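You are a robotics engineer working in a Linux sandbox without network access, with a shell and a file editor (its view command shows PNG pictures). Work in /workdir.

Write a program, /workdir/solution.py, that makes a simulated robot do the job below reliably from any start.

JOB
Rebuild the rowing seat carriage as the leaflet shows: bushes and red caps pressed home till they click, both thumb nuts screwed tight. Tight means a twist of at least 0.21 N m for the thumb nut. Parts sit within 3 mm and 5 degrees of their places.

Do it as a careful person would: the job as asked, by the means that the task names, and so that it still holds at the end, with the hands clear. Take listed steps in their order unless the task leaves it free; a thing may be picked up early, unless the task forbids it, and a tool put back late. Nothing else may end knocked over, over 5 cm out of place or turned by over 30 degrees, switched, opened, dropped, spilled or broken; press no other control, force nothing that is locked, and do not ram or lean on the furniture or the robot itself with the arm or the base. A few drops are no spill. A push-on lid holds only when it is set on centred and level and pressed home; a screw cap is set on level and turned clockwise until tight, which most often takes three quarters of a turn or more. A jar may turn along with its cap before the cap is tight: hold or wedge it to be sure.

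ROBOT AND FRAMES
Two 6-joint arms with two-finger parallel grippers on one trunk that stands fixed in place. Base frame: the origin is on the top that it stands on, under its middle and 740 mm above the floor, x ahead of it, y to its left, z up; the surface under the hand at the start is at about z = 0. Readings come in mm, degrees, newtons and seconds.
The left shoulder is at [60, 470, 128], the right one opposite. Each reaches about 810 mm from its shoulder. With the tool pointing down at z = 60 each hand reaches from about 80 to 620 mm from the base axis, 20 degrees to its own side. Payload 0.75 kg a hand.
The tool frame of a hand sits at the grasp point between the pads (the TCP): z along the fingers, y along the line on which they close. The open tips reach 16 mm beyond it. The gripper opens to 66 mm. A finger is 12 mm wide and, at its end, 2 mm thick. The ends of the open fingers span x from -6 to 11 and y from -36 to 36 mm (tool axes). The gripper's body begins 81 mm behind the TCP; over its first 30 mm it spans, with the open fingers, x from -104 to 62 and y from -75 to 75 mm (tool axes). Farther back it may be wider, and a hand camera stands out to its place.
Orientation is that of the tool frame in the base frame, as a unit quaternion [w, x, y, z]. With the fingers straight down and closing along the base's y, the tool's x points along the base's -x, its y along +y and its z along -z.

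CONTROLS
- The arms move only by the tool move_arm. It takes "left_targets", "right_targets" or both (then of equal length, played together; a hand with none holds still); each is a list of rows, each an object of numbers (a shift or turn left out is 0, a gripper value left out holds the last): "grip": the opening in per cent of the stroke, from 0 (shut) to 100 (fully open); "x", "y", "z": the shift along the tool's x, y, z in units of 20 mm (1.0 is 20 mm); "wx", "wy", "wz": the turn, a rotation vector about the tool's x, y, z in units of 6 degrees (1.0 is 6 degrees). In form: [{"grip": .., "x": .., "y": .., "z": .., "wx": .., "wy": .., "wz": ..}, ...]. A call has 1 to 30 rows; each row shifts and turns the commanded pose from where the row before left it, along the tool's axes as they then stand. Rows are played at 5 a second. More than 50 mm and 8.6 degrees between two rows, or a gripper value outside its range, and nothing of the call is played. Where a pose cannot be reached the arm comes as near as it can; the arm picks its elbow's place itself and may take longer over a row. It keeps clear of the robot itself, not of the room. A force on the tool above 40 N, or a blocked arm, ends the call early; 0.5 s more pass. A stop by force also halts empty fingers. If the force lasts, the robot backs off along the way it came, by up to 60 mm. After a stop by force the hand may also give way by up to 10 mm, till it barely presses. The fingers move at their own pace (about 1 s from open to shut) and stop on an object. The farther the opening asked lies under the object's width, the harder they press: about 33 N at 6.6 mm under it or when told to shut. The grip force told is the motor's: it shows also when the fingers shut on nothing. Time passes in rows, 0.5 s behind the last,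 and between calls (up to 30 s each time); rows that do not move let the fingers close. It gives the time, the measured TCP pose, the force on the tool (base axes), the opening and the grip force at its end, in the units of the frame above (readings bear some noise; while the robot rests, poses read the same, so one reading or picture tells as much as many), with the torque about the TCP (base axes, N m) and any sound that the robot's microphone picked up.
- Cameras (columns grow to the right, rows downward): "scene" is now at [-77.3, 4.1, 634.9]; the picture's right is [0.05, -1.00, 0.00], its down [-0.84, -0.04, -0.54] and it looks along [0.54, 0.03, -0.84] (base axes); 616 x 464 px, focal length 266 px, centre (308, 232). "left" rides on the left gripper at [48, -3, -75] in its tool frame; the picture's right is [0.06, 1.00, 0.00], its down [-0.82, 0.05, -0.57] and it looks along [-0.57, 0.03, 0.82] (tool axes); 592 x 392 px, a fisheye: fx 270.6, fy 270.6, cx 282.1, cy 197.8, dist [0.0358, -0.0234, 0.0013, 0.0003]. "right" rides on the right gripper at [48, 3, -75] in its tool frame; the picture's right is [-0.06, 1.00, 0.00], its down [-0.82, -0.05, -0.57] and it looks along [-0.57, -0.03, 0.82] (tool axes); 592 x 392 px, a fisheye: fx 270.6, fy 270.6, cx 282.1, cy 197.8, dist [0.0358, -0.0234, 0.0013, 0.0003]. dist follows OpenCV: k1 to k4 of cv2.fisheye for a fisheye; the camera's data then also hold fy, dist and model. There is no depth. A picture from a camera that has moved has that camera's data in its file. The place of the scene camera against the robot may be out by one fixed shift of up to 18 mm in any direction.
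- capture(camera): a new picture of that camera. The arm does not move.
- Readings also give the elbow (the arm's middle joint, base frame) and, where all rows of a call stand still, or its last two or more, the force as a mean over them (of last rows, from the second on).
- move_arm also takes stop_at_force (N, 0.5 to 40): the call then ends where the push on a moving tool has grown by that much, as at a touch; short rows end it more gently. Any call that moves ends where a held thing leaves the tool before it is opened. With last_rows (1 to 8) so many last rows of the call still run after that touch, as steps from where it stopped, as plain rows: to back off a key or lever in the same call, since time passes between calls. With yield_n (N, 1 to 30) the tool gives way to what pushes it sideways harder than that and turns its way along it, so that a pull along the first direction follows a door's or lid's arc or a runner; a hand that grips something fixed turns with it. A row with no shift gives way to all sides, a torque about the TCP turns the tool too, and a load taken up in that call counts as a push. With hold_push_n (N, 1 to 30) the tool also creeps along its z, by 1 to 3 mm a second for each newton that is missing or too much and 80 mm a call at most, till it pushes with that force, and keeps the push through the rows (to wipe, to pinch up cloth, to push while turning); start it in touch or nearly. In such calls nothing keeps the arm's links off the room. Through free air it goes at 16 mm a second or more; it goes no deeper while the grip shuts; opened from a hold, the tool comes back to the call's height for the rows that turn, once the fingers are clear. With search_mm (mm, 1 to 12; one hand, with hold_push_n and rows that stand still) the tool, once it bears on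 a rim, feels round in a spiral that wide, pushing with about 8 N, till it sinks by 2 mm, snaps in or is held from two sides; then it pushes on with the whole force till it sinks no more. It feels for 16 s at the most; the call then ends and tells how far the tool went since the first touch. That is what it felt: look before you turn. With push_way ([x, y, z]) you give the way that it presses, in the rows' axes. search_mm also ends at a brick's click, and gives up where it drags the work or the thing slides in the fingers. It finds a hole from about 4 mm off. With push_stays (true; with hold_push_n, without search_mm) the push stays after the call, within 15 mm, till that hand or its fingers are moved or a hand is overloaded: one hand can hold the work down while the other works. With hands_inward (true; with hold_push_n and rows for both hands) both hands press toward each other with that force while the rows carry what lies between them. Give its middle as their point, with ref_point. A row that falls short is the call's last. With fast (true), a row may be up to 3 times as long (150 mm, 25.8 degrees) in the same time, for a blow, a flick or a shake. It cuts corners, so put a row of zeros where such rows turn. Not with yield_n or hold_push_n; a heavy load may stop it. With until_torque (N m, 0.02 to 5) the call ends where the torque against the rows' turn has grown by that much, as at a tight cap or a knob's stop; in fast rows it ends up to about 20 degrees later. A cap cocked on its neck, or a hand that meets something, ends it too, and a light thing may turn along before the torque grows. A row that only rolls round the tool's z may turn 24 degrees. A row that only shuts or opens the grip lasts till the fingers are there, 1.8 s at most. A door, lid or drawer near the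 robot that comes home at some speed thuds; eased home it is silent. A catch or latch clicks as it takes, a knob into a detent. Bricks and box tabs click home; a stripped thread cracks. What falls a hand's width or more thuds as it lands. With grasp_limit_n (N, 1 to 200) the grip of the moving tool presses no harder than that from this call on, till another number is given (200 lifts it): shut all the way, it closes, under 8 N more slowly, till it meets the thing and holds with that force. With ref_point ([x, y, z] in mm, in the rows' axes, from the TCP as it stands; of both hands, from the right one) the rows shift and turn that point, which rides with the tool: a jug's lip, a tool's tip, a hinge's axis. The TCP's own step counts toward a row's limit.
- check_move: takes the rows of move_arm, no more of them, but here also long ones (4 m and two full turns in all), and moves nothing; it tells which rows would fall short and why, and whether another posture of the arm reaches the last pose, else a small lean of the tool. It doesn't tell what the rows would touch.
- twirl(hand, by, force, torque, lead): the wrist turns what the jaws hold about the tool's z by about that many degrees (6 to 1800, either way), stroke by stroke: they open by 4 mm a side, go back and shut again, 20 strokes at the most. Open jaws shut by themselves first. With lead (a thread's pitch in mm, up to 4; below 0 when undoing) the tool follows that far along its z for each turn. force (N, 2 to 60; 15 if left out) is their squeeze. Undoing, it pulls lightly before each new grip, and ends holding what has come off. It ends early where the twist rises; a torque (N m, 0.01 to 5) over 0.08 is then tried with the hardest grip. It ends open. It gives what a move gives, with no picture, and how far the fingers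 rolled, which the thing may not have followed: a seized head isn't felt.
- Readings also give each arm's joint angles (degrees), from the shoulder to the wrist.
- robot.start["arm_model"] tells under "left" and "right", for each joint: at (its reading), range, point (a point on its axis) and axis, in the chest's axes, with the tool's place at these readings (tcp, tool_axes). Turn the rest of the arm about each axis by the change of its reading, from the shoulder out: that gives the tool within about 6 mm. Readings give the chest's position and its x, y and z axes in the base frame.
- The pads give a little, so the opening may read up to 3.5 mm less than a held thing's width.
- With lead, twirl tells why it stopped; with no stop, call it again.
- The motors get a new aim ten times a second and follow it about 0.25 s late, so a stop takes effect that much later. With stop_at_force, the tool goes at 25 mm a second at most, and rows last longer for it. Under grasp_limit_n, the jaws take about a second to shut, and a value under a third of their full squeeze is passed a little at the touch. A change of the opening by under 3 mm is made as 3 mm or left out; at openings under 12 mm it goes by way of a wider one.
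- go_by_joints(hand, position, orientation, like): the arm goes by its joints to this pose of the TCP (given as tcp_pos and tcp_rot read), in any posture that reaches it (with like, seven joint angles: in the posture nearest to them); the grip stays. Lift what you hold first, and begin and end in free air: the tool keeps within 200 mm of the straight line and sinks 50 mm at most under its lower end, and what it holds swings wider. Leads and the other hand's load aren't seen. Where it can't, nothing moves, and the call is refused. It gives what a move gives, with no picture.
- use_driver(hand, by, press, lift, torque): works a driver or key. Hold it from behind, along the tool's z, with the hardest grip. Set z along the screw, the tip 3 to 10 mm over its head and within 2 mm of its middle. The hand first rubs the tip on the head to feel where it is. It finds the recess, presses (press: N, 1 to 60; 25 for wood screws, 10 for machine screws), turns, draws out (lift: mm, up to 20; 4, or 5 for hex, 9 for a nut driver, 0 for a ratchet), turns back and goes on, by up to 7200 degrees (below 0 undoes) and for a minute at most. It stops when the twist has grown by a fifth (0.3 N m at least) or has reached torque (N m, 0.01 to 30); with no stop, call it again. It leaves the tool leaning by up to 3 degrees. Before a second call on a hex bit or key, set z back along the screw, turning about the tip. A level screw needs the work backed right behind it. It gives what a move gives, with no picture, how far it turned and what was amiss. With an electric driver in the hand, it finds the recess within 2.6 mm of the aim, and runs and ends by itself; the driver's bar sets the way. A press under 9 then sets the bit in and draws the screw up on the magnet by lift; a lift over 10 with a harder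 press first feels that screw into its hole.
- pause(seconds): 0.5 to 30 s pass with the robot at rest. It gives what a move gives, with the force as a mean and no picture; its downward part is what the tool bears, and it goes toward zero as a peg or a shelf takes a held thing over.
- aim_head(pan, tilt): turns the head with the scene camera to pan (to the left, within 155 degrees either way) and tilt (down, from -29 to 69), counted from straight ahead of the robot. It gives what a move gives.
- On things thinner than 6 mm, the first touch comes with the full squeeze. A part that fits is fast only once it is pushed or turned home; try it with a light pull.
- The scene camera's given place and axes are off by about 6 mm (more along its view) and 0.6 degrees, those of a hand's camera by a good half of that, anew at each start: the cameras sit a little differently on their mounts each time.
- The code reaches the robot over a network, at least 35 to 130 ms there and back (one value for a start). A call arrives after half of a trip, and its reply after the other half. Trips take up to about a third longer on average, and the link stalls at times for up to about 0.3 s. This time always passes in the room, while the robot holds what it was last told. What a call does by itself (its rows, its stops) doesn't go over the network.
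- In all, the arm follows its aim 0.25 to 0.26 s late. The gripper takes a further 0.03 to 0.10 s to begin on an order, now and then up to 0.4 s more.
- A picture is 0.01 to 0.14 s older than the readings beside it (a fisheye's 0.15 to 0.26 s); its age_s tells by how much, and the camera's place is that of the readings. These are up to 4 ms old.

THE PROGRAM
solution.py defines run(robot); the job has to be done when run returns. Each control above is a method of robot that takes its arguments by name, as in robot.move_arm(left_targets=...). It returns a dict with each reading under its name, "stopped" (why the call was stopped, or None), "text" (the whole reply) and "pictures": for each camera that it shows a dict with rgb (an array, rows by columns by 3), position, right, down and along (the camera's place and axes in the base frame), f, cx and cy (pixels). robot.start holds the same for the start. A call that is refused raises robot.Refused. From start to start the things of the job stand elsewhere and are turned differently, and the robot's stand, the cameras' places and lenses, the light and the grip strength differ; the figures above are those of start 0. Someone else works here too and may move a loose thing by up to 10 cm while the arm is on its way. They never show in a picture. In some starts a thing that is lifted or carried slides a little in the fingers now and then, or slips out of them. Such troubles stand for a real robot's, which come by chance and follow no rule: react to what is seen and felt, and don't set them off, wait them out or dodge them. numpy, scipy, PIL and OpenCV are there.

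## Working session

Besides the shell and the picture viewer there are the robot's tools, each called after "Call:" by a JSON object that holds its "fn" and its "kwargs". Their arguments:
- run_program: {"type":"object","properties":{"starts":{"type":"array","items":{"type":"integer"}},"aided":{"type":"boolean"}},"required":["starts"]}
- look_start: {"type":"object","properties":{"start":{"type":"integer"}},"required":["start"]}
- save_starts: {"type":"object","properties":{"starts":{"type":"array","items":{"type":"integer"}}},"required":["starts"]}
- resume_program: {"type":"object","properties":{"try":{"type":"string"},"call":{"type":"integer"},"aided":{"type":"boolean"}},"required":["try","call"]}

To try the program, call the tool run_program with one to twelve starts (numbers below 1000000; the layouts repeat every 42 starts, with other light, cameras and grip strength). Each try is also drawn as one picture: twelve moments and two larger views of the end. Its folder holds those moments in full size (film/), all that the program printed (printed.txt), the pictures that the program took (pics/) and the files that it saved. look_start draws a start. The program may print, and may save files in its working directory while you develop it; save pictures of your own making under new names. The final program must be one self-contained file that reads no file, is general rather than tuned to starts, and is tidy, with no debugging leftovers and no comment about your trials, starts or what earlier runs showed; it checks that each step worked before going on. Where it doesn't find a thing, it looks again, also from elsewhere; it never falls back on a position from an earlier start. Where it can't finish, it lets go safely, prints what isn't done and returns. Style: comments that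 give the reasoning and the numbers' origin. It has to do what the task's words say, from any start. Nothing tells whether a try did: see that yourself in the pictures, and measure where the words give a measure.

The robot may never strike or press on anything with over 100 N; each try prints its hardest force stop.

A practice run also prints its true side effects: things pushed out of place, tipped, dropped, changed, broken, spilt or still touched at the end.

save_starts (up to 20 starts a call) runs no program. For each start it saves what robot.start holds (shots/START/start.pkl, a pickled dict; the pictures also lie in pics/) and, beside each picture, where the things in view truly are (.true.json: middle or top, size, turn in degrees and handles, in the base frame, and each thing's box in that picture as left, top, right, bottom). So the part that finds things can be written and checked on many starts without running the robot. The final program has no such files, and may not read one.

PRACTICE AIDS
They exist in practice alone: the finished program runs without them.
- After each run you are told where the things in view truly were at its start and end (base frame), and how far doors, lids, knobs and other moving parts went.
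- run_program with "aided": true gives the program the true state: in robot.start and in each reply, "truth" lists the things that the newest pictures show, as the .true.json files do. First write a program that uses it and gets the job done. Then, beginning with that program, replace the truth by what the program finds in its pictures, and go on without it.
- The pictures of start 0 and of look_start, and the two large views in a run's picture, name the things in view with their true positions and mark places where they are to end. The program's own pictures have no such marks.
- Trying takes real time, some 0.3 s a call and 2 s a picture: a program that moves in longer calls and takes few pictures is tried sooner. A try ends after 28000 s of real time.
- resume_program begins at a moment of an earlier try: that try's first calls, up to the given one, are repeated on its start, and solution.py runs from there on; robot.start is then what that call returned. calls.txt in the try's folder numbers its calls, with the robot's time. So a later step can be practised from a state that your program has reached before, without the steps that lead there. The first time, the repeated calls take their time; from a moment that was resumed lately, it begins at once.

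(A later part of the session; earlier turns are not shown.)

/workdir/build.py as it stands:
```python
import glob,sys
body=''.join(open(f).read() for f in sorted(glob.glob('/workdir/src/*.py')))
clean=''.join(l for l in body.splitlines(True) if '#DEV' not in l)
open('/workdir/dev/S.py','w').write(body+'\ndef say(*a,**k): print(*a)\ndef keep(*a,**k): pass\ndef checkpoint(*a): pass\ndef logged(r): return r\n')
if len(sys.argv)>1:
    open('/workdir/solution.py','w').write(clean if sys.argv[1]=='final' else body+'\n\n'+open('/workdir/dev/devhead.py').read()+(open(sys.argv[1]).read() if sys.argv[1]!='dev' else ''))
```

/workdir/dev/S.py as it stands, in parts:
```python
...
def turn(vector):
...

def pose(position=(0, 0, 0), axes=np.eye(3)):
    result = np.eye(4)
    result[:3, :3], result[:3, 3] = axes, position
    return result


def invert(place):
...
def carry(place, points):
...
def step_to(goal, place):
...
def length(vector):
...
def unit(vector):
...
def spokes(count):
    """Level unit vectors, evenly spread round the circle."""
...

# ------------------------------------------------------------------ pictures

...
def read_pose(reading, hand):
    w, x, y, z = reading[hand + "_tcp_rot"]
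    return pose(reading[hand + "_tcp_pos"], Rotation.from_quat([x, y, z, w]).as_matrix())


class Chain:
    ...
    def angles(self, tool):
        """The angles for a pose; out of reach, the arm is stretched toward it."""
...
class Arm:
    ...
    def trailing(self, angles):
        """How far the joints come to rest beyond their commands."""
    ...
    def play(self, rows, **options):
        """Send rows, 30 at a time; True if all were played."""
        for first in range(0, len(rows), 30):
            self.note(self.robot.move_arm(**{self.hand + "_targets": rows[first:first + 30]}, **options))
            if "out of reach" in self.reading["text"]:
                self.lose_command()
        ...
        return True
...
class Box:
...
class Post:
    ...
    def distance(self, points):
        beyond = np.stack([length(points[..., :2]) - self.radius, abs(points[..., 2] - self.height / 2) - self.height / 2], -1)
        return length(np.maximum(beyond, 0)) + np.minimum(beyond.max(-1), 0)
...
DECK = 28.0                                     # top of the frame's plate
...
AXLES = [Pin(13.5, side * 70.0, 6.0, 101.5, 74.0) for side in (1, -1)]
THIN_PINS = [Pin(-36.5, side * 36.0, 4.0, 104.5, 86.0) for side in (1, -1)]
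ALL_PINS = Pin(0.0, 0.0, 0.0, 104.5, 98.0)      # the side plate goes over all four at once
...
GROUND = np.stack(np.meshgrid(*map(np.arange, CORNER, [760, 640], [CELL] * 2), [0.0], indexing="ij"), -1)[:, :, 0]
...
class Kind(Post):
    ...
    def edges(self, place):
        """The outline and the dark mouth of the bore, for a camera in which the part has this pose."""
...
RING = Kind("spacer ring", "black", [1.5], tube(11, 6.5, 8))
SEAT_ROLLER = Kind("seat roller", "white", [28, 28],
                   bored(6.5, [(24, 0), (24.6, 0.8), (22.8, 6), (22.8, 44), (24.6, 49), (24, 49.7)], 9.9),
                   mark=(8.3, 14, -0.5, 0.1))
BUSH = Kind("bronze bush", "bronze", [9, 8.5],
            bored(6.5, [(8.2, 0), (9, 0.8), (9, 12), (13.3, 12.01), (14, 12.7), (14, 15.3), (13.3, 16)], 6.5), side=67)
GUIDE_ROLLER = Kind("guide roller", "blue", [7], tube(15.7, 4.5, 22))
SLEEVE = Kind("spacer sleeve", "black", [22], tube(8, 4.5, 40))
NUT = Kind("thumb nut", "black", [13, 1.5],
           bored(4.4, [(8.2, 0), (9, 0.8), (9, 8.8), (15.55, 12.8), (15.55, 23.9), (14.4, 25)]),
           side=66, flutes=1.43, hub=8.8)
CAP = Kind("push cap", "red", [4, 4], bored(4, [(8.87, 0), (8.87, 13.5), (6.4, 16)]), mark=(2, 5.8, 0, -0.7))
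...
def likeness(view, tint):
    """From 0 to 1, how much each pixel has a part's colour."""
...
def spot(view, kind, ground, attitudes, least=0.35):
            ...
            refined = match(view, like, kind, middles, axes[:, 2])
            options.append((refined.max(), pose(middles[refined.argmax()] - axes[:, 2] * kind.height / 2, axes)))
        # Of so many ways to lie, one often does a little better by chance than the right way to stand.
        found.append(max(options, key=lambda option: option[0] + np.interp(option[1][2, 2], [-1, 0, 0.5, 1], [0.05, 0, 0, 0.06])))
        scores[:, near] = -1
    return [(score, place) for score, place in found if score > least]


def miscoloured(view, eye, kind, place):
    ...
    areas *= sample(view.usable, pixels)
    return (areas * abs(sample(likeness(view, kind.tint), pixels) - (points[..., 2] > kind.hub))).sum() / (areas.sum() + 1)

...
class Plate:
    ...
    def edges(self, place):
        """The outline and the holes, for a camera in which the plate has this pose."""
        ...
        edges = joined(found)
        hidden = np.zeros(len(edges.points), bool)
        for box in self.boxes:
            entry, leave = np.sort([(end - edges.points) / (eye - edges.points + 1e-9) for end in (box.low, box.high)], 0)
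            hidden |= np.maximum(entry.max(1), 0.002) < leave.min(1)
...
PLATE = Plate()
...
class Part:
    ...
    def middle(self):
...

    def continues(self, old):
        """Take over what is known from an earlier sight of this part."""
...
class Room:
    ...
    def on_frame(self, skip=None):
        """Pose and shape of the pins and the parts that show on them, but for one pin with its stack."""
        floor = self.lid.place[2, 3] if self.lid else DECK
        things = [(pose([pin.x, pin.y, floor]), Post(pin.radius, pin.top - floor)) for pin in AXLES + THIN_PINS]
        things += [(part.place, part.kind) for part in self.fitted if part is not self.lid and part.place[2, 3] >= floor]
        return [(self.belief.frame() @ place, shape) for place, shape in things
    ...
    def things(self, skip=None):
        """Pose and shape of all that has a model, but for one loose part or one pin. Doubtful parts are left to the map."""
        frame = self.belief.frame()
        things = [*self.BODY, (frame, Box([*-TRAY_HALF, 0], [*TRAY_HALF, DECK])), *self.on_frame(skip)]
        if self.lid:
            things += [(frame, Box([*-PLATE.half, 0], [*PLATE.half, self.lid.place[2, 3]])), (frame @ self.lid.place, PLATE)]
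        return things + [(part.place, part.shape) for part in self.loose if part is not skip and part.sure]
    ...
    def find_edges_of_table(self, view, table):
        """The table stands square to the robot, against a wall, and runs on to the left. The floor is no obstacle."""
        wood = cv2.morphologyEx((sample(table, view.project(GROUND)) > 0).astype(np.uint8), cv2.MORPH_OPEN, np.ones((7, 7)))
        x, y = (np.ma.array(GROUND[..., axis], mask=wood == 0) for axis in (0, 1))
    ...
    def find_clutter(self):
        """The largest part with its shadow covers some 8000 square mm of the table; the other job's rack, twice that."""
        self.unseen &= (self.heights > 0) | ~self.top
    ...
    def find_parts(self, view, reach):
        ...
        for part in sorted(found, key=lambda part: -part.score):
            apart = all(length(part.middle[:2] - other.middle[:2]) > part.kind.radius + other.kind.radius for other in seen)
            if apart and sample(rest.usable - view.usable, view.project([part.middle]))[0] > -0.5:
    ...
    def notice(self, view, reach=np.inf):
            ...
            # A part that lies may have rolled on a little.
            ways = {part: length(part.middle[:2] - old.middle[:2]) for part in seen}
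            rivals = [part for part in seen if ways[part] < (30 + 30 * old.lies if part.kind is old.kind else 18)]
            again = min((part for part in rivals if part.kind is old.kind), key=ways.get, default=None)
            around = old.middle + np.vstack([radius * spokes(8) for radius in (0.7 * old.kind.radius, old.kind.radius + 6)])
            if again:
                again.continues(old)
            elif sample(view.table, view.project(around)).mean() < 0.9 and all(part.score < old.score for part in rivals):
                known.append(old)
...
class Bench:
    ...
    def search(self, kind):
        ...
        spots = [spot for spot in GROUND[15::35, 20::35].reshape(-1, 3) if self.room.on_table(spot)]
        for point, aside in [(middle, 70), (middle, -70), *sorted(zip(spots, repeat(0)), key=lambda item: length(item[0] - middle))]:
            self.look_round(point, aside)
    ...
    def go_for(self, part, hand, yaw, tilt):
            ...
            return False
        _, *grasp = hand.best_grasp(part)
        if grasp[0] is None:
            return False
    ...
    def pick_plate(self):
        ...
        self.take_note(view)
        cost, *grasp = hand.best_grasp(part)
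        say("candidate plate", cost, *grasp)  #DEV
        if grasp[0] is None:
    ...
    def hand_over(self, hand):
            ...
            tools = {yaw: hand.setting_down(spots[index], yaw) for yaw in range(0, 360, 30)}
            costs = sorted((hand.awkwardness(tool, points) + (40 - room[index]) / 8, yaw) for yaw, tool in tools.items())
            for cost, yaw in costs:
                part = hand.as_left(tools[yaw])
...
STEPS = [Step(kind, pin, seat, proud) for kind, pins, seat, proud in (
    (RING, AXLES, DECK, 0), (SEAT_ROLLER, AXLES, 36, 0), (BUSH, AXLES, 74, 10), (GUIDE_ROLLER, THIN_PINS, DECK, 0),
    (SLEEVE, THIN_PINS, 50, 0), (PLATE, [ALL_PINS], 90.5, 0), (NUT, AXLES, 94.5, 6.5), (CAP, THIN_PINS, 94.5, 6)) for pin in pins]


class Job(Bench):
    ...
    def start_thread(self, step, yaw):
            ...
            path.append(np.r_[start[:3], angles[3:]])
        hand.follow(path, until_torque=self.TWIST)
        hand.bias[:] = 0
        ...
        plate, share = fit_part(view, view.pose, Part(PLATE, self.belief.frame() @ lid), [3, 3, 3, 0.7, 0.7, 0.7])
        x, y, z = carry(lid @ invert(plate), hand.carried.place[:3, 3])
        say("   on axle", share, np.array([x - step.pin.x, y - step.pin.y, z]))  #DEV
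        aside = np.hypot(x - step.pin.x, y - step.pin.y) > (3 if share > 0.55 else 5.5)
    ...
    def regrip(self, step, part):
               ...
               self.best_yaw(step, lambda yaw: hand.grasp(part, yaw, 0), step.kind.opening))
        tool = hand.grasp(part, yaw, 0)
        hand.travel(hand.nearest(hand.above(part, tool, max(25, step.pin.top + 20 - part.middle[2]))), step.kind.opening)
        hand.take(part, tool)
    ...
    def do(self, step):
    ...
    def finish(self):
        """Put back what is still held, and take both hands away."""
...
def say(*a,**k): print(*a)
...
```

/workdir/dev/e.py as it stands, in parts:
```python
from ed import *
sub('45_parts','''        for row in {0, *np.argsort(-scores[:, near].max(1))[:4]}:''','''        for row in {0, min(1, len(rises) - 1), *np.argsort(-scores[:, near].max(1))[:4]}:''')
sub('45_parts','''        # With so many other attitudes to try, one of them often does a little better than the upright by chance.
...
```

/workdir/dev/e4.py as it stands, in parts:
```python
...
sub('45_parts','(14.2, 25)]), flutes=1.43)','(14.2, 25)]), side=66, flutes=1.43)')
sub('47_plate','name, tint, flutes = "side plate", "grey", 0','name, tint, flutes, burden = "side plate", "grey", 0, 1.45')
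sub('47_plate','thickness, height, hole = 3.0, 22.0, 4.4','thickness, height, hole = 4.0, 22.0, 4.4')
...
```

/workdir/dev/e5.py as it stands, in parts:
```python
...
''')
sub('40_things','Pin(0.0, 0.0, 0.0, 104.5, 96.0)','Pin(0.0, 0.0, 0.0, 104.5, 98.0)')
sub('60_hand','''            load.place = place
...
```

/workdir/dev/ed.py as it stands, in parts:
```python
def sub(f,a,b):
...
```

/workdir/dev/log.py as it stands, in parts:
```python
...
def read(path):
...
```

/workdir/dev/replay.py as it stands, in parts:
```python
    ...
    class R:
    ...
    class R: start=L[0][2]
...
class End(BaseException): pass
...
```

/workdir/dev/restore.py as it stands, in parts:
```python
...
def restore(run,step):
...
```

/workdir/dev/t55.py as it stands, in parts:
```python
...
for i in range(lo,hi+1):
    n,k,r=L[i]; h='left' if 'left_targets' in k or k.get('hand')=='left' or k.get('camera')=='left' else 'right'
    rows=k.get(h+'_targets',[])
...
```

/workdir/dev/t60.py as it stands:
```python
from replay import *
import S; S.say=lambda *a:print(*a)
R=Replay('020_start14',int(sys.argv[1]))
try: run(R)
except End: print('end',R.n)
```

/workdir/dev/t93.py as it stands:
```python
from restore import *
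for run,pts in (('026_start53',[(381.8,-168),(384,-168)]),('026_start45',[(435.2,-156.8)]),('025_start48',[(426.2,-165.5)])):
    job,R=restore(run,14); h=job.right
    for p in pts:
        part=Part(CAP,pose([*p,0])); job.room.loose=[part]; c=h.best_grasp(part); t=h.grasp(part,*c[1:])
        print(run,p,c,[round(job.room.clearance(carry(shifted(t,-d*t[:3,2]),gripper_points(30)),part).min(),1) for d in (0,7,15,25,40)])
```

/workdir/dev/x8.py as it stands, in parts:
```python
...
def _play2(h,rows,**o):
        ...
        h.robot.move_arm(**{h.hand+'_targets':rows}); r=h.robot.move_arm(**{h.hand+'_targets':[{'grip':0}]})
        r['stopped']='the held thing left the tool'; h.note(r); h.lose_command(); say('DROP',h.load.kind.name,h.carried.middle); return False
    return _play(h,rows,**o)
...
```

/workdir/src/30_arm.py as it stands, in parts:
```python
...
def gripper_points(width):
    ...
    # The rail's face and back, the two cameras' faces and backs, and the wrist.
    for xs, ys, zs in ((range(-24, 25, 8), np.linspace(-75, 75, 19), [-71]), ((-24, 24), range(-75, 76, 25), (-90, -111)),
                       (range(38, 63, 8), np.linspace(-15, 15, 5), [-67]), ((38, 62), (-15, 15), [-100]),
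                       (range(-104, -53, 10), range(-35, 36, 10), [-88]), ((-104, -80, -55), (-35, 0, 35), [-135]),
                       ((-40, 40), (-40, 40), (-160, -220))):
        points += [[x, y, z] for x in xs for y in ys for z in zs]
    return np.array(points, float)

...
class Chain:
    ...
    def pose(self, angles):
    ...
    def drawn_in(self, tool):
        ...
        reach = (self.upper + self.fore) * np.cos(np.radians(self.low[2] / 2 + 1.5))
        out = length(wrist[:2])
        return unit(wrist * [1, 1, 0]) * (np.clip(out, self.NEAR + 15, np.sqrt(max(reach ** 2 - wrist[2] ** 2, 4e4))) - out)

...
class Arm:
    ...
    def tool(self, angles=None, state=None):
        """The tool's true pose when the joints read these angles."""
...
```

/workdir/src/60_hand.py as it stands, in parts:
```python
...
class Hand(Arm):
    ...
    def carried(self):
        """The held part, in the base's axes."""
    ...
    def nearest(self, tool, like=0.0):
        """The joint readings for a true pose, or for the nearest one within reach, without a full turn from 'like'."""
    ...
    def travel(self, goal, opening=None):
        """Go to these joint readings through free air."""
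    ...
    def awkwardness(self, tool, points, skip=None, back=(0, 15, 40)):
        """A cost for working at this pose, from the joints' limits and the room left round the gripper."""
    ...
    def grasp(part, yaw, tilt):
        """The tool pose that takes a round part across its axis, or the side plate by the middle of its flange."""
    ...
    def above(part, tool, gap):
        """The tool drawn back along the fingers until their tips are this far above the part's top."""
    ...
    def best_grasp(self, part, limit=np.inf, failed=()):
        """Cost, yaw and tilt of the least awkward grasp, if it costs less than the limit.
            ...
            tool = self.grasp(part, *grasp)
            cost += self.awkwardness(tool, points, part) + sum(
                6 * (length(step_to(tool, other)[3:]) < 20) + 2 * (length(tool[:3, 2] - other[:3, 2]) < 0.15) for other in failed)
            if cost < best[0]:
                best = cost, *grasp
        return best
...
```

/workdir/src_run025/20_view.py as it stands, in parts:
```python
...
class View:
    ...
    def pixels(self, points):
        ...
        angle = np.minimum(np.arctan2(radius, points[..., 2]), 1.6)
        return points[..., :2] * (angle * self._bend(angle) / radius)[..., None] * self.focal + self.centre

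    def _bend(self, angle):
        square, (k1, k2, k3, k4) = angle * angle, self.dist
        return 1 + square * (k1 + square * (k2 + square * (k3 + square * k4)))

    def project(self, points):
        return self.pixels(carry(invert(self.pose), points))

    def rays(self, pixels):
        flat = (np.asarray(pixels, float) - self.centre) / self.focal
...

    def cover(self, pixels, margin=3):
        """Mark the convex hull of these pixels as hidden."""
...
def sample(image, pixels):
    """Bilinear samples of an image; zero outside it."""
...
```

```bash
cd /workdir/dev; grep -n "rays(" ../src/*.py; python3 - <<'E'
from ed import sub
import re
p='/workdir/src/20_view.py'; s=open(p).read()
a=s.index('    def rays('); b=s.index('    def cover(')
s=s[:a]+s[b:]
open(p,'w').write(s)
sub('20_view','''        return points[..., :2] * (angle * self._bend(angle) / radius)[..., None] * self.focal + self.centre

    def _bend(self, angle):
        square, (k1, k2, k3, k4) = angle * angle, self.dist
        return 1 + square * (k1 + square * (k2 + square * (k3 + square * k4)))
''','''        square, (k1, k2, k3, k4) = angle * angle, self.dist
        bend = 1 + square * (k1 + square * (k2 + square * (k3 + square * k4)))
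        return points[..., :2] * (angle * bend / radius)[..., None] * self.focal + self.centre
''')
sub('30_arm','''    for xs, ys, zs in ((range(-24, 25, 8), np.linspace(-75, 75, 19), [-71]), ((-24, 24), range(-75, 76, 25), (-90, -111)),
                       (range(38, 63, 8), np.linspace(-15, 15, 5), [-67]), ((38, 62), (-15, 15), [-100]),
                       (range(-104, -53, 10), range(-35, 36, 10), [-88]), ((-104, -80, -55), (-35, 0, 35), [-135]),
                       ((-40, 40), (-40, 40), (-160, -220))):
        points += [[x, y, z] for x in xs for y in ys for z in zs]
''','''    for grid in ((range(-24, 25, 8), np.linspace(-75, 75, 19), [-71]), ((-24, 24), range(-75, 76, 25), (-90, -111)),
                 (range(38, 63, 8), np.linspace(-15, 15, 5), [-67]), ((38, 62), (-15, 15), [-100]),
                 (range(-104, -53, 10), range(-35, 36, 10), [-88]), ((-104, -80, -55), (-35, 0, 35), [-135]),
                 ((-40, 40), (-40, 40), (-160, -220))):
        points += product(*grid)
''')
sub('30_arm','''        out = length(wrist[:2])
        return unit(wrist * [1, 1, 0]) * (np.clip(out, self.NEAR + 15, np.sqrt(max(reach ** 2 - wrist[2] ** 2, 4e4))) - out)''',
'''        out, farthest = length(wrist[:2]), np.sqrt(max(reach ** 2 - wrist[2] ** 2, 200 ** 2))
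        return unit(wrist * [1, 1, 0]) * (np.clip(out, self.NEAR + 15, farthest) - out)''')
sub('40_things','''        beyond = np.stack([length(points[..., :2]) - self.radius, abs(points[..., 2] - self.height / 2) - self.height / 2], -1)''',
'''        half = self.height / 2
        beyond = np.stack([length(points[..., :2]) - self.radius, abs(points[..., 2] - half) - half], -1)''')
sub('45_parts','''            options.append((refined.max(), pose(middles[refined.argmax()] - axes[:, 2] * kind.height / 2, axes)))
        # Of so many ways to lie, one often does a little better by chance than the right way to stand.
        found.append(max(options, key=lambda option: option[0] + np.interp(option[1][2, 2], [-1, 0, 0.5, 1], [0.05, 0, 0, 0.06])))
''','''            # Of so many ways to lie, one often does a little better by chance than the right way to stand.
            merit = refined.max() + np.interp(axes[2, 2], [-1, 0, 0.5, 1], [0.05, 0, 0, 0.06])
            options.append((merit, refined.max(), pose(middles[refined.argmax()] - axes[:, 2] * kind.height / 2, axes)))
        found.append(max(options, key=lambda option: option[0])[1:])
''')
sub('45_parts','''    return (areas * abs(sample(likeness(view, kind.tint), pixels) - (points[..., 2] > kind.hub))).sum() / (areas.sum() + 1)''',
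'''    wrong = abs(sample(likeness(view, kind.tint), pixels) - (points[..., 2] > kind.hub))
    return (areas * wrong).sum() / (areas.sum() + 1)''')
sub('47_plate','''        hidden = np.zeros(len(edges.points), bool)
        for box in self.boxes:
            entry, leave = np.sort([(end - edges.points) / (eye - edges.points + 1e-9) for end in (box.low, box.high)], 0)''',
'''        hidden, sight = np.zeros(len(edges.points), bool), eye - edges.points + 1e-9
        for box in self.boxes:
            entry, leave = np.sort([(end - edges.points) / sight for end in (box.low, box.high)], 0)''')
sub('50_room','''        floor = self.lid.place[2, 3] if self.lid else DECK
        things = [(pose([pin.x, pin.y, floor]), Post(pin.radius, pin.top - floor)) for pin in AXLES + THIN_PINS]
        things += [(part.place, part.kind) for part in self.fitted if part is not self.lid and part.place[2, 3] >= floor]''',
'''        lid = self.lid
        floor = lid.place[2, 3] if lid else DECK
        things = [(pose([pin.x, pin.y, floor]), Post(pin.radius, pin.top - floor)) for pin in AXLES + THIN_PINS]
        things += [(part.place, part.kind) for part in self.fitted if part is not lid and part.place[2, 3] >= floor]''')
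sub('50_room','''        """Pose and shape of all that has a model, but for one loose part or one pin. Doubtful parts are left to the map."""
        frame = self.belief.frame()''','''        """Pose and shape of all that has a model, but for one loose part or pin. Doubtful parts are left to the map."""
        frame, lid = self.belief.frame(), self.lid''')
sub('50_room','''        if self.lid:
            things += [(frame, Box([*-PLATE.half, 0], [*PLATE.half, self.lid.place[2, 3]])), (frame @ self.lid.place, PLATE)]''',
'''        if lid:
            things += [(frame, Box([*-PLATE.half, 0], [*PLATE.half, lid.place[2, 3]])), (frame @ lid.place, PLATE)]''')
sub('50_room','''        wood = cv2.morphologyEx((sample(table, view.project(GROUND)) > 0).astype(np.uint8), cv2.MORPH_OPEN, np.ones((7, 7)))''',
'''        wood = (sample(table, view.project(GROUND)) > 0).astype(np.uint8)
        wood = cv2.morphologyEx(wood, cv2.MORPH_OPEN, np.ones((7, 7)))''')
sub('50_room','''"""The largest part with its shadow covers some 8000 square mm of the table; the other job's rack, twice that."""''',
'''"""The largest part with its shadow hides some 8000 square mm of table; the other job's rack, twice that."""''')
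sub('50_room','''            apart = all(length(part.middle[:2] - other.middle[:2]) > part.kind.radius + other.kind.radius for other in seen)''',
'''            apart = all(part.way_to(other) > part.kind.radius + other.kind.radius for other in seen)''')
sub('50_room','''    def continues(self, old):''','''    def way_to(self, other):
        return length(self.middle[:2] - other.middle[:2])

    def continues(self, old):''')
sub('50_room','''            ways = {part: length(part.middle[:2] - old.middle[:2]) for part in seen}
            rivals = [part for part in seen if ways[part] < (30 + 30 * old.lies if part.kind is old.kind else 18)]
            again = min((part for part in rivals if part.kind is old.kind), key=ways.get, default=None)
            around = old.middle + np.vstack([radius * spokes(8) for radius in (0.7 * old.kind.radius, old.kind.radius + 6)])
            if again:
                again.continues(old)
            elif sample(view.table, view.project(around)).mean() < 0.9 and all(part.score < old.score for part in rivals):''',
'''            rivals = [part for part in seen if old.way_to(part) < (30 + 30 * old.lies if part.kind is old.kind else 18)]
            again = min((part for part in rivals if part.kind is old.kind), key=old.way_to, default=None)
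            rings = np.vstack([radius * spokes(8) for radius in (0.7 * old.kind.radius, old.kind.radius + 6)])
            gone = sample(view.table, view.project(old.middle + rings)).mean() >= 0.9
            if again:
                again.continues(old)
            elif not gone and all(part.score < old.score for part in rivals):''')
sub('60_hand','''            cost += self.awkwardness(tool, points, part) + sum(
                6 * (length(step_to(tool, other)[3:]) < 20) + 2 * (length(tool[:3, 2] - other[:3, 2]) < 0.15) for other in failed)
''','''            cost += self.awkwardness(tool, points, part)
            for other in failed:
                cost += 6 * (length(step_to(tool, other)[3:]) < 20) + 2 * (length(tool[:3, 2] - other[:3, 2]) < 0.15)
''')
sub('70_job','''        for point, aside in [(middle, 70), (middle, -70), *sorted(zip(spots, repeat(0)), key=lambda item: length(item[0] - middle))]:''',
'''        spots.sort(key=lambda spot: length(spot - middle))
        for point, aside in [(middle, 70), (middle, -70), *zip(spots, repeat(0))]:''')
sub('70_job','''            costs = sorted((hand.awkwardness(tool, points) + (40 - room[index]) / 8, yaw) for yaw, tool in tools.items())
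            for cost, yaw in costs:''','''            cramped = (40 - room[index]) / 8
            for cost, yaw in sorted((hand.awkwardness(tool, points) + cramped, yaw) for yaw, tool in tools.items()):''')
sub('70_job','''    (RING, AXLES, DECK, 0), (SEAT_ROLLER, AXLES, 36, 0), (BUSH, AXLES, 74, 10), (GUIDE_ROLLER, THIN_PINS, DECK, 0),
    (SLEEVE, THIN_PINS, 50, 0), (PLATE, [ALL_PINS], 90.5, 0), (NUT, AXLES, 94.5, 6.5), (CAP, THIN_PINS, 94.5, 6)) for pin in pins]''',
'''    (RING, AXLES, DECK, 0), (SEAT_ROLLER, AXLES, 36, 0), (BUSH, AXLES, 74, 10),
    (GUIDE_ROLLER, THIN_PINS, DECK, 0), (SLEEVE, THIN_PINS, 50, 0), (PLATE, [ALL_PINS], 90.5, 0),
    (NUT, AXLES, 94.5, 6.5), (CAP, THIN_PINS, 94.5, 6)) for pin in pins]''')
sub('70_job','''        tool = hand.grasp(part, yaw, 0)
        hand.travel(hand.nearest(hand.above(part, tool, max(25, step.pin.top + 20 - part.middle[2]))), step.kind.opening)''',
'''        tool, gap = hand.grasp(part, yaw, 0), max(25, step.pin.top + 20 - part.middle[2])
        hand.travel(hand.nearest(hand.above(part, tool, gap)), step.kind.opening)''')
sub('70_job','''        cost, *grasp = hand.best_grasp(part)
        say("candidate plate", cost, *grasp)  #DEV''','''        _, *grasp = hand.best_grasp(part)
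        say("candidate plate", _, *grasp)  #DEV''')
sub('70_job','''        x, y, z = carry(lid @ invert(plate), hand.carried.place[:3, 3])
        say("   on axle", share, np.array([x - step.pin.x, y - step.pin.y, z]))  #DEV''','''        x, y, _ = carry(lid @ invert(plate), hand.carried.place[:3, 3])
        say("   on axle", share, np.array([x - step.pin.x, y - step.pin.y, _]))  #DEV''')
E
cd ..; for f in src/*.py; do awk -v f=$f 'length>120 && !/#DEV/ {print f":"NR": "length": "$0}' $f; done; python3 build.py; cd dev; python3 t60.py 60 | tail -5; python3 t93.py; cd ..; python3 build.py dev; cp -r src src_run027
```

```text
../src/20_view.py:37:    def rays(self, pixels):
../src/20_view.py:47:        rays, eye = self.rays(pixels), self.pose[:3, 3]
candidate spacer ring 3.0241674441164057 left [112.75 299.25   4.  ] [0. 0. 1.] 0.96711034 -72.79234030115656 0
   sees spacer ring [112.75 296.75   4.  ] 0 0.97;
candidate spacer ring -4.989155721459751 left [112.75 296.75   4.  ] [0. 0. 1.] 0.96903276 -73.02641231378938 0
   near 0.7941176470588235 [-1.08 -0.25 -1.03  0.    0.01 -0.  ]
end 60
026_start53 (381.8, -168) (np.float64(4.324013566121552), np.float64(-46.809125734226306), -12) [np.float64(8.8), np.float64(13.1), np.float64(14.3), np.float64(19.9), np.float64(24.6)]
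026_start53 (384, -168) (np.float64(4.32411076709998), np.float64(-47.00393974061781), -12) [np.float64(8.8), np.float64(9.3), np.float64(12.6), np.float64(16.9), np.float64(24.6)]
026_start45 (435.2, -156.8) (np.float64(3.901753157082259), np.float64(-50.13888357477211), -12) [np.float64(12.9), np.float64(14.0), np.float64(15.3), np.float64(17.1), np.float64(19.8)]
025_start48 (426.2, -165.5) (np.float64(4.6177973231168), np.float64(-5.263732695619176), -12) [np.float64(7.6), np.float64(7.6), np.float64(11.5), np.float64(11.5), np.float64(15.3)]
```

```bash
cd /workdir/dev; cat replay.py | head -40; cat > t94.py <<'E'
"""Stand-in robot: ideal moves, logged pictures, random mishaps. Exercises the rare paths."""
import sys,time,traceback,random
from restore import *
from scipy.spatial.transform import Rotation as Rot
seen=set(); M=sys.monitoring; M.use_tool_id(1,'c')
def on(code,line):
    if code.co_filename.endswith('S.py'): seen.add(line)
    return M.DISABLE
M.register_callback(1,M.events.LINE,on); M.set_events(1,M.events.LINE)
class Fake:
    class Refused(Exception): pass
    def __init__(s,R,job):
        s.L,s.n,s.job,s.calls=R.L,R.n,job,0
        s.cmd={h.hand:h.command for h in job.hands}; s.w={h.hand:h.width for h in job.hands}; s.base=dict(job.right.reading)
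    def reply(s,hand,stop=None):
        s.calls+=1
        if s.calls>LIM: raise End()
        h=getattr(s.job,hand); a=h.chain.angles(s.cmd[hand]); p=h.chain.pose(a+h.trailing(a)); x,y,z,w=Rot.from_matrix(p[:3,:3]).as_quat()
        return dict(s.base,**{hand+'_tcp_pos':p[:3,3].tolist(),hand+'_tcp_rot':[w,x,y,z],hand+'_width':s.w[hand],hand+'_torque':[0,0,random.choice([0,.5,.5])],
          'stopped':stop,'text':'heard: a click' if random.random()<.05 else ''})
    def move_arm(s,**k):
        hand='left' if 'left_targets' in k else 'right'
        assert 1<=len(k[hand+'_targets'])<=30
        for r in k[hand+'_targets']:
            v=np.array([r.get(a,0) for a in('x','y','z','wx','wy','wz')]); assert np.isfinite(v).all()
            s.cmd[hand]=s.cmd[hand]@pose(v[:3]*20,turn(v[3:]*6))
            if 'grip' in r: s.w[hand]=r['grip']*.66 or (KIND.widths[1]-2 if random.random()<.85 else 0)
        q=random.random()
        if q<.01: s.w[hand]=0; return s.reply(hand,'the held thing left the tool')
        if q<.02: raise s.Refused('x')
        return s.reply(hand,'the torque grew' if 'until_torque' in k and q<.3 else None)
    def go_by_joints(s,hand,position,orientation,like):
        w,x,y,z=orientation; s.cmd[hand]=pose(position,Rot.from_quat([x,y,z,w]).as_matrix()); return s.reply(hand)
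    def capture(s,camera):
        C=[(i,x[2]) for i,x in enumerate(s.L) if x[0]=='capture' and x[1]['camera']==camera]
        if camera=='scene': return min(C,key=lambda c:abs(c[0]-s.n))[1]
        h=getattr(s.job,camera); cam=h.chain.pose(h.angles)@h.stated_mount
        def far(c): p=c[1]['pictures'][camera]; return length(np.array(p['position'])-cam[:3,3])+200*length(np.array(p['right'])-cam[:3,0])+.2*abs(c[0]-s.n)
        p=dict(min(C,key=far)[1]['pictures'][camera],position=cam[:3,3],right=cam[:3,0],down=cam[:3,1],along=cam[:3,2]); return dict(pictures={camera:p})
LIM=110
for step in map(int,sys.argv[2:]):
    random.seed(step); job,R=restore(sys.argv[1],step); f=Fake(R,job); KIND=STEPS[step].kind
    job.robot=f
    for h in job.hands: h.robot=f
    job.mishaps=(Trouble,f.Refused); tr=[]
    S.say=lambda *a: tr.append(str(a[1])[:34]) if a[0]=='TROUBLE' else None
    t=time.time()
    try:
        try: job.do(STEPS[step]); tr.append('done')
        except (End,Trouble): pass
        f.calls=LIM-30; job.finish()
    except End: pass
    except Exception: traceback.print_exc()
    print(step,round(time.time()-t),tr,flush=True)
pickle.dump(seen,open(f'/workdir/tmp/seen_{sys.argv[1]}.pkl','wb'))
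E
(timeout 550 python3 t94.py 026_start41 0 2 4 10 11 13 > ../tmp/f1.txt 2>&1 & timeout 550 python3 t94.py 026_start53 3 5 8 10 12 14 > ../tmp/f2.txt 2>&1; wait); cat ../tmp/f1.txt ../tmp/f2.txt | cut -c1-330
```

```text
import sys; sys.path.insert(0,'/workdir/dev')
from S import *; from log import read
np.set_printoptions(precision=2,suppress=True,linewidth=200)
def jac(ch,q):
    return np.array([step_to(ch.pose(q+d),ch.pose(q)) for d in .01*np.eye(6)]).T/.01
def torques(ch,q,r,h):
    J=jac(ch,q); return (J[:3].T@np.array(r[h+'_force'])/1000+np.radians(J[3:]).T@np.array(r[h+'_torque']))*57.296
def commands(L,h):
    """yield (index, name, args, reply, list of commanded poses)"""
    cmd=None
    for i,(n,k,r) in enumerate(L):
        path=[]
        if n=='go_by_joints' and k['hand']==h:
            w,x,y,z=k['orientation']; cmd=pose(k['position'],Rotation.from_quat([x,y,z,w]).as_matrix()); path=[cmd]
        elif n=='move_arm' and h+'_targets' in k and cmd is not None:
            for row in k[h+'_targets']:
                cmd=cmd@pose([20*row.get(a,0) for a in 'xyz'],turn([6*row.get(a,0) for a in('wx','wy','wz')])); path.append(cmd)
        if path: yield i,n,k,r,path
def crop(v,pix,size=360,gam=1,pts=(),pad=8):
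    lo,hi=pix.min(0),pix.max(0); c=np.round((lo+hi)/2); s=int((hi-lo).max()/2+pad)
    im=cv2.getRectSubPix(v.rgb,(2*s+1,2*s+1),tuple(map(float,c)))
    im=cv2.resize((255*(im[:,:,::-1]/255.)**gam).astype(np.uint8),(size,size),interpolation=cv2.INTER_CUBIC); k=size/(2*s+1)
    for u in pts: cv2.circle(im,tuple((((u-c+s+.5)*k-.5)*16).astype(int)),14,(0,255,0),-1,cv2.LINE_AA,4)
    return im[::-1,::-1].copy() if v.dist is not None else im
def hand_view(L,i,arms):
    """view of capture i with the given arms' beliefs"""
    h=L[i][1]['camera']; a=arms[h]; r=[x[2] for x in L[:i] if h+'_tcp_pos' in x[2]][-1]; a.note(r)
    class R:
        def capture(s,camera): return L[i][2]
    a.robot=R(); return a.picture()
def new_arms(L):
    class R: start=L[0][2]
    b=Belief(); arms={h:Arm(R,h,b) for h in('left','right')}
    for h,a in arms.items(): a.find_fingers(R.start['pictures'][h])
    return arms
class End(BaseException): pass
class Replay:
    """Gives the logged replies in order."""
    class Refused(Exception): pass
    def __init__(s,run,stop=10**9):
0 5 ['done']
2 2 ['done']
4 27 ['the held thing left the tool', 'the fingers missed the bronze bush', 'the held thing left the tool']
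10 37 ['x', 'the side plate is not found', 'the side plate is not found', 'the side plate is not found', 'the side plate is not found', 'the side plate is not found', 'the side plate is not found', 'the side plate is not found', 'the side plate is not found', 'the side plate is not found']
11 5 ['x', 'the fingers missed the thumb nut', 'x', 'done']
13 47 ['the push cap is not on its pin', 'the fingers missed the push cap', 'the frame is not seen where it was']
3 22 ['the fingers missed the seat roller', 'done']
5 6 ['done']
8 5 ['x', 'done']
10 5 ['x', 'the side plate is not seen in the ', 'the side plate is not seen in the ', 'the side plate is not seen in the ', 'the side plate is not seen in the ', 'the side plate is not seen in the ', 'the side plate is not seen in the ', 'the side plate is not seen in the ', 'the side plate is not seen in the ', 'the side plate
12 64 ['x', 'the held thing left the tool', 'the held thing left the tool', 'x', 'done']
14 31 ['x', 'x', 'the fingers missed the push cap']
```

```bash
cd /workdir && ls && wc -l src/* solution.py && diff -rq src src_run027; python3 build.py dev && python3 -m py_compile solution.py && echo ok
```

```text
build.py
dev
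pics
runs
shots
solution.py
src
src_ctx3
src_run020
src_run023
src_run024
src_run025
src_run027
start0
tmp
    91 src/10_base.py
   212 src/20_view.py
   411 src/30_arm.py
    91 src/40_things.py
   226 src/45_parts.py
    68 src/47_plate.py
   233 src/50_room.py
   393 src/60_hand.py
   618 src/70_job.py
  2372 solution.py
  4715 total
ok
```

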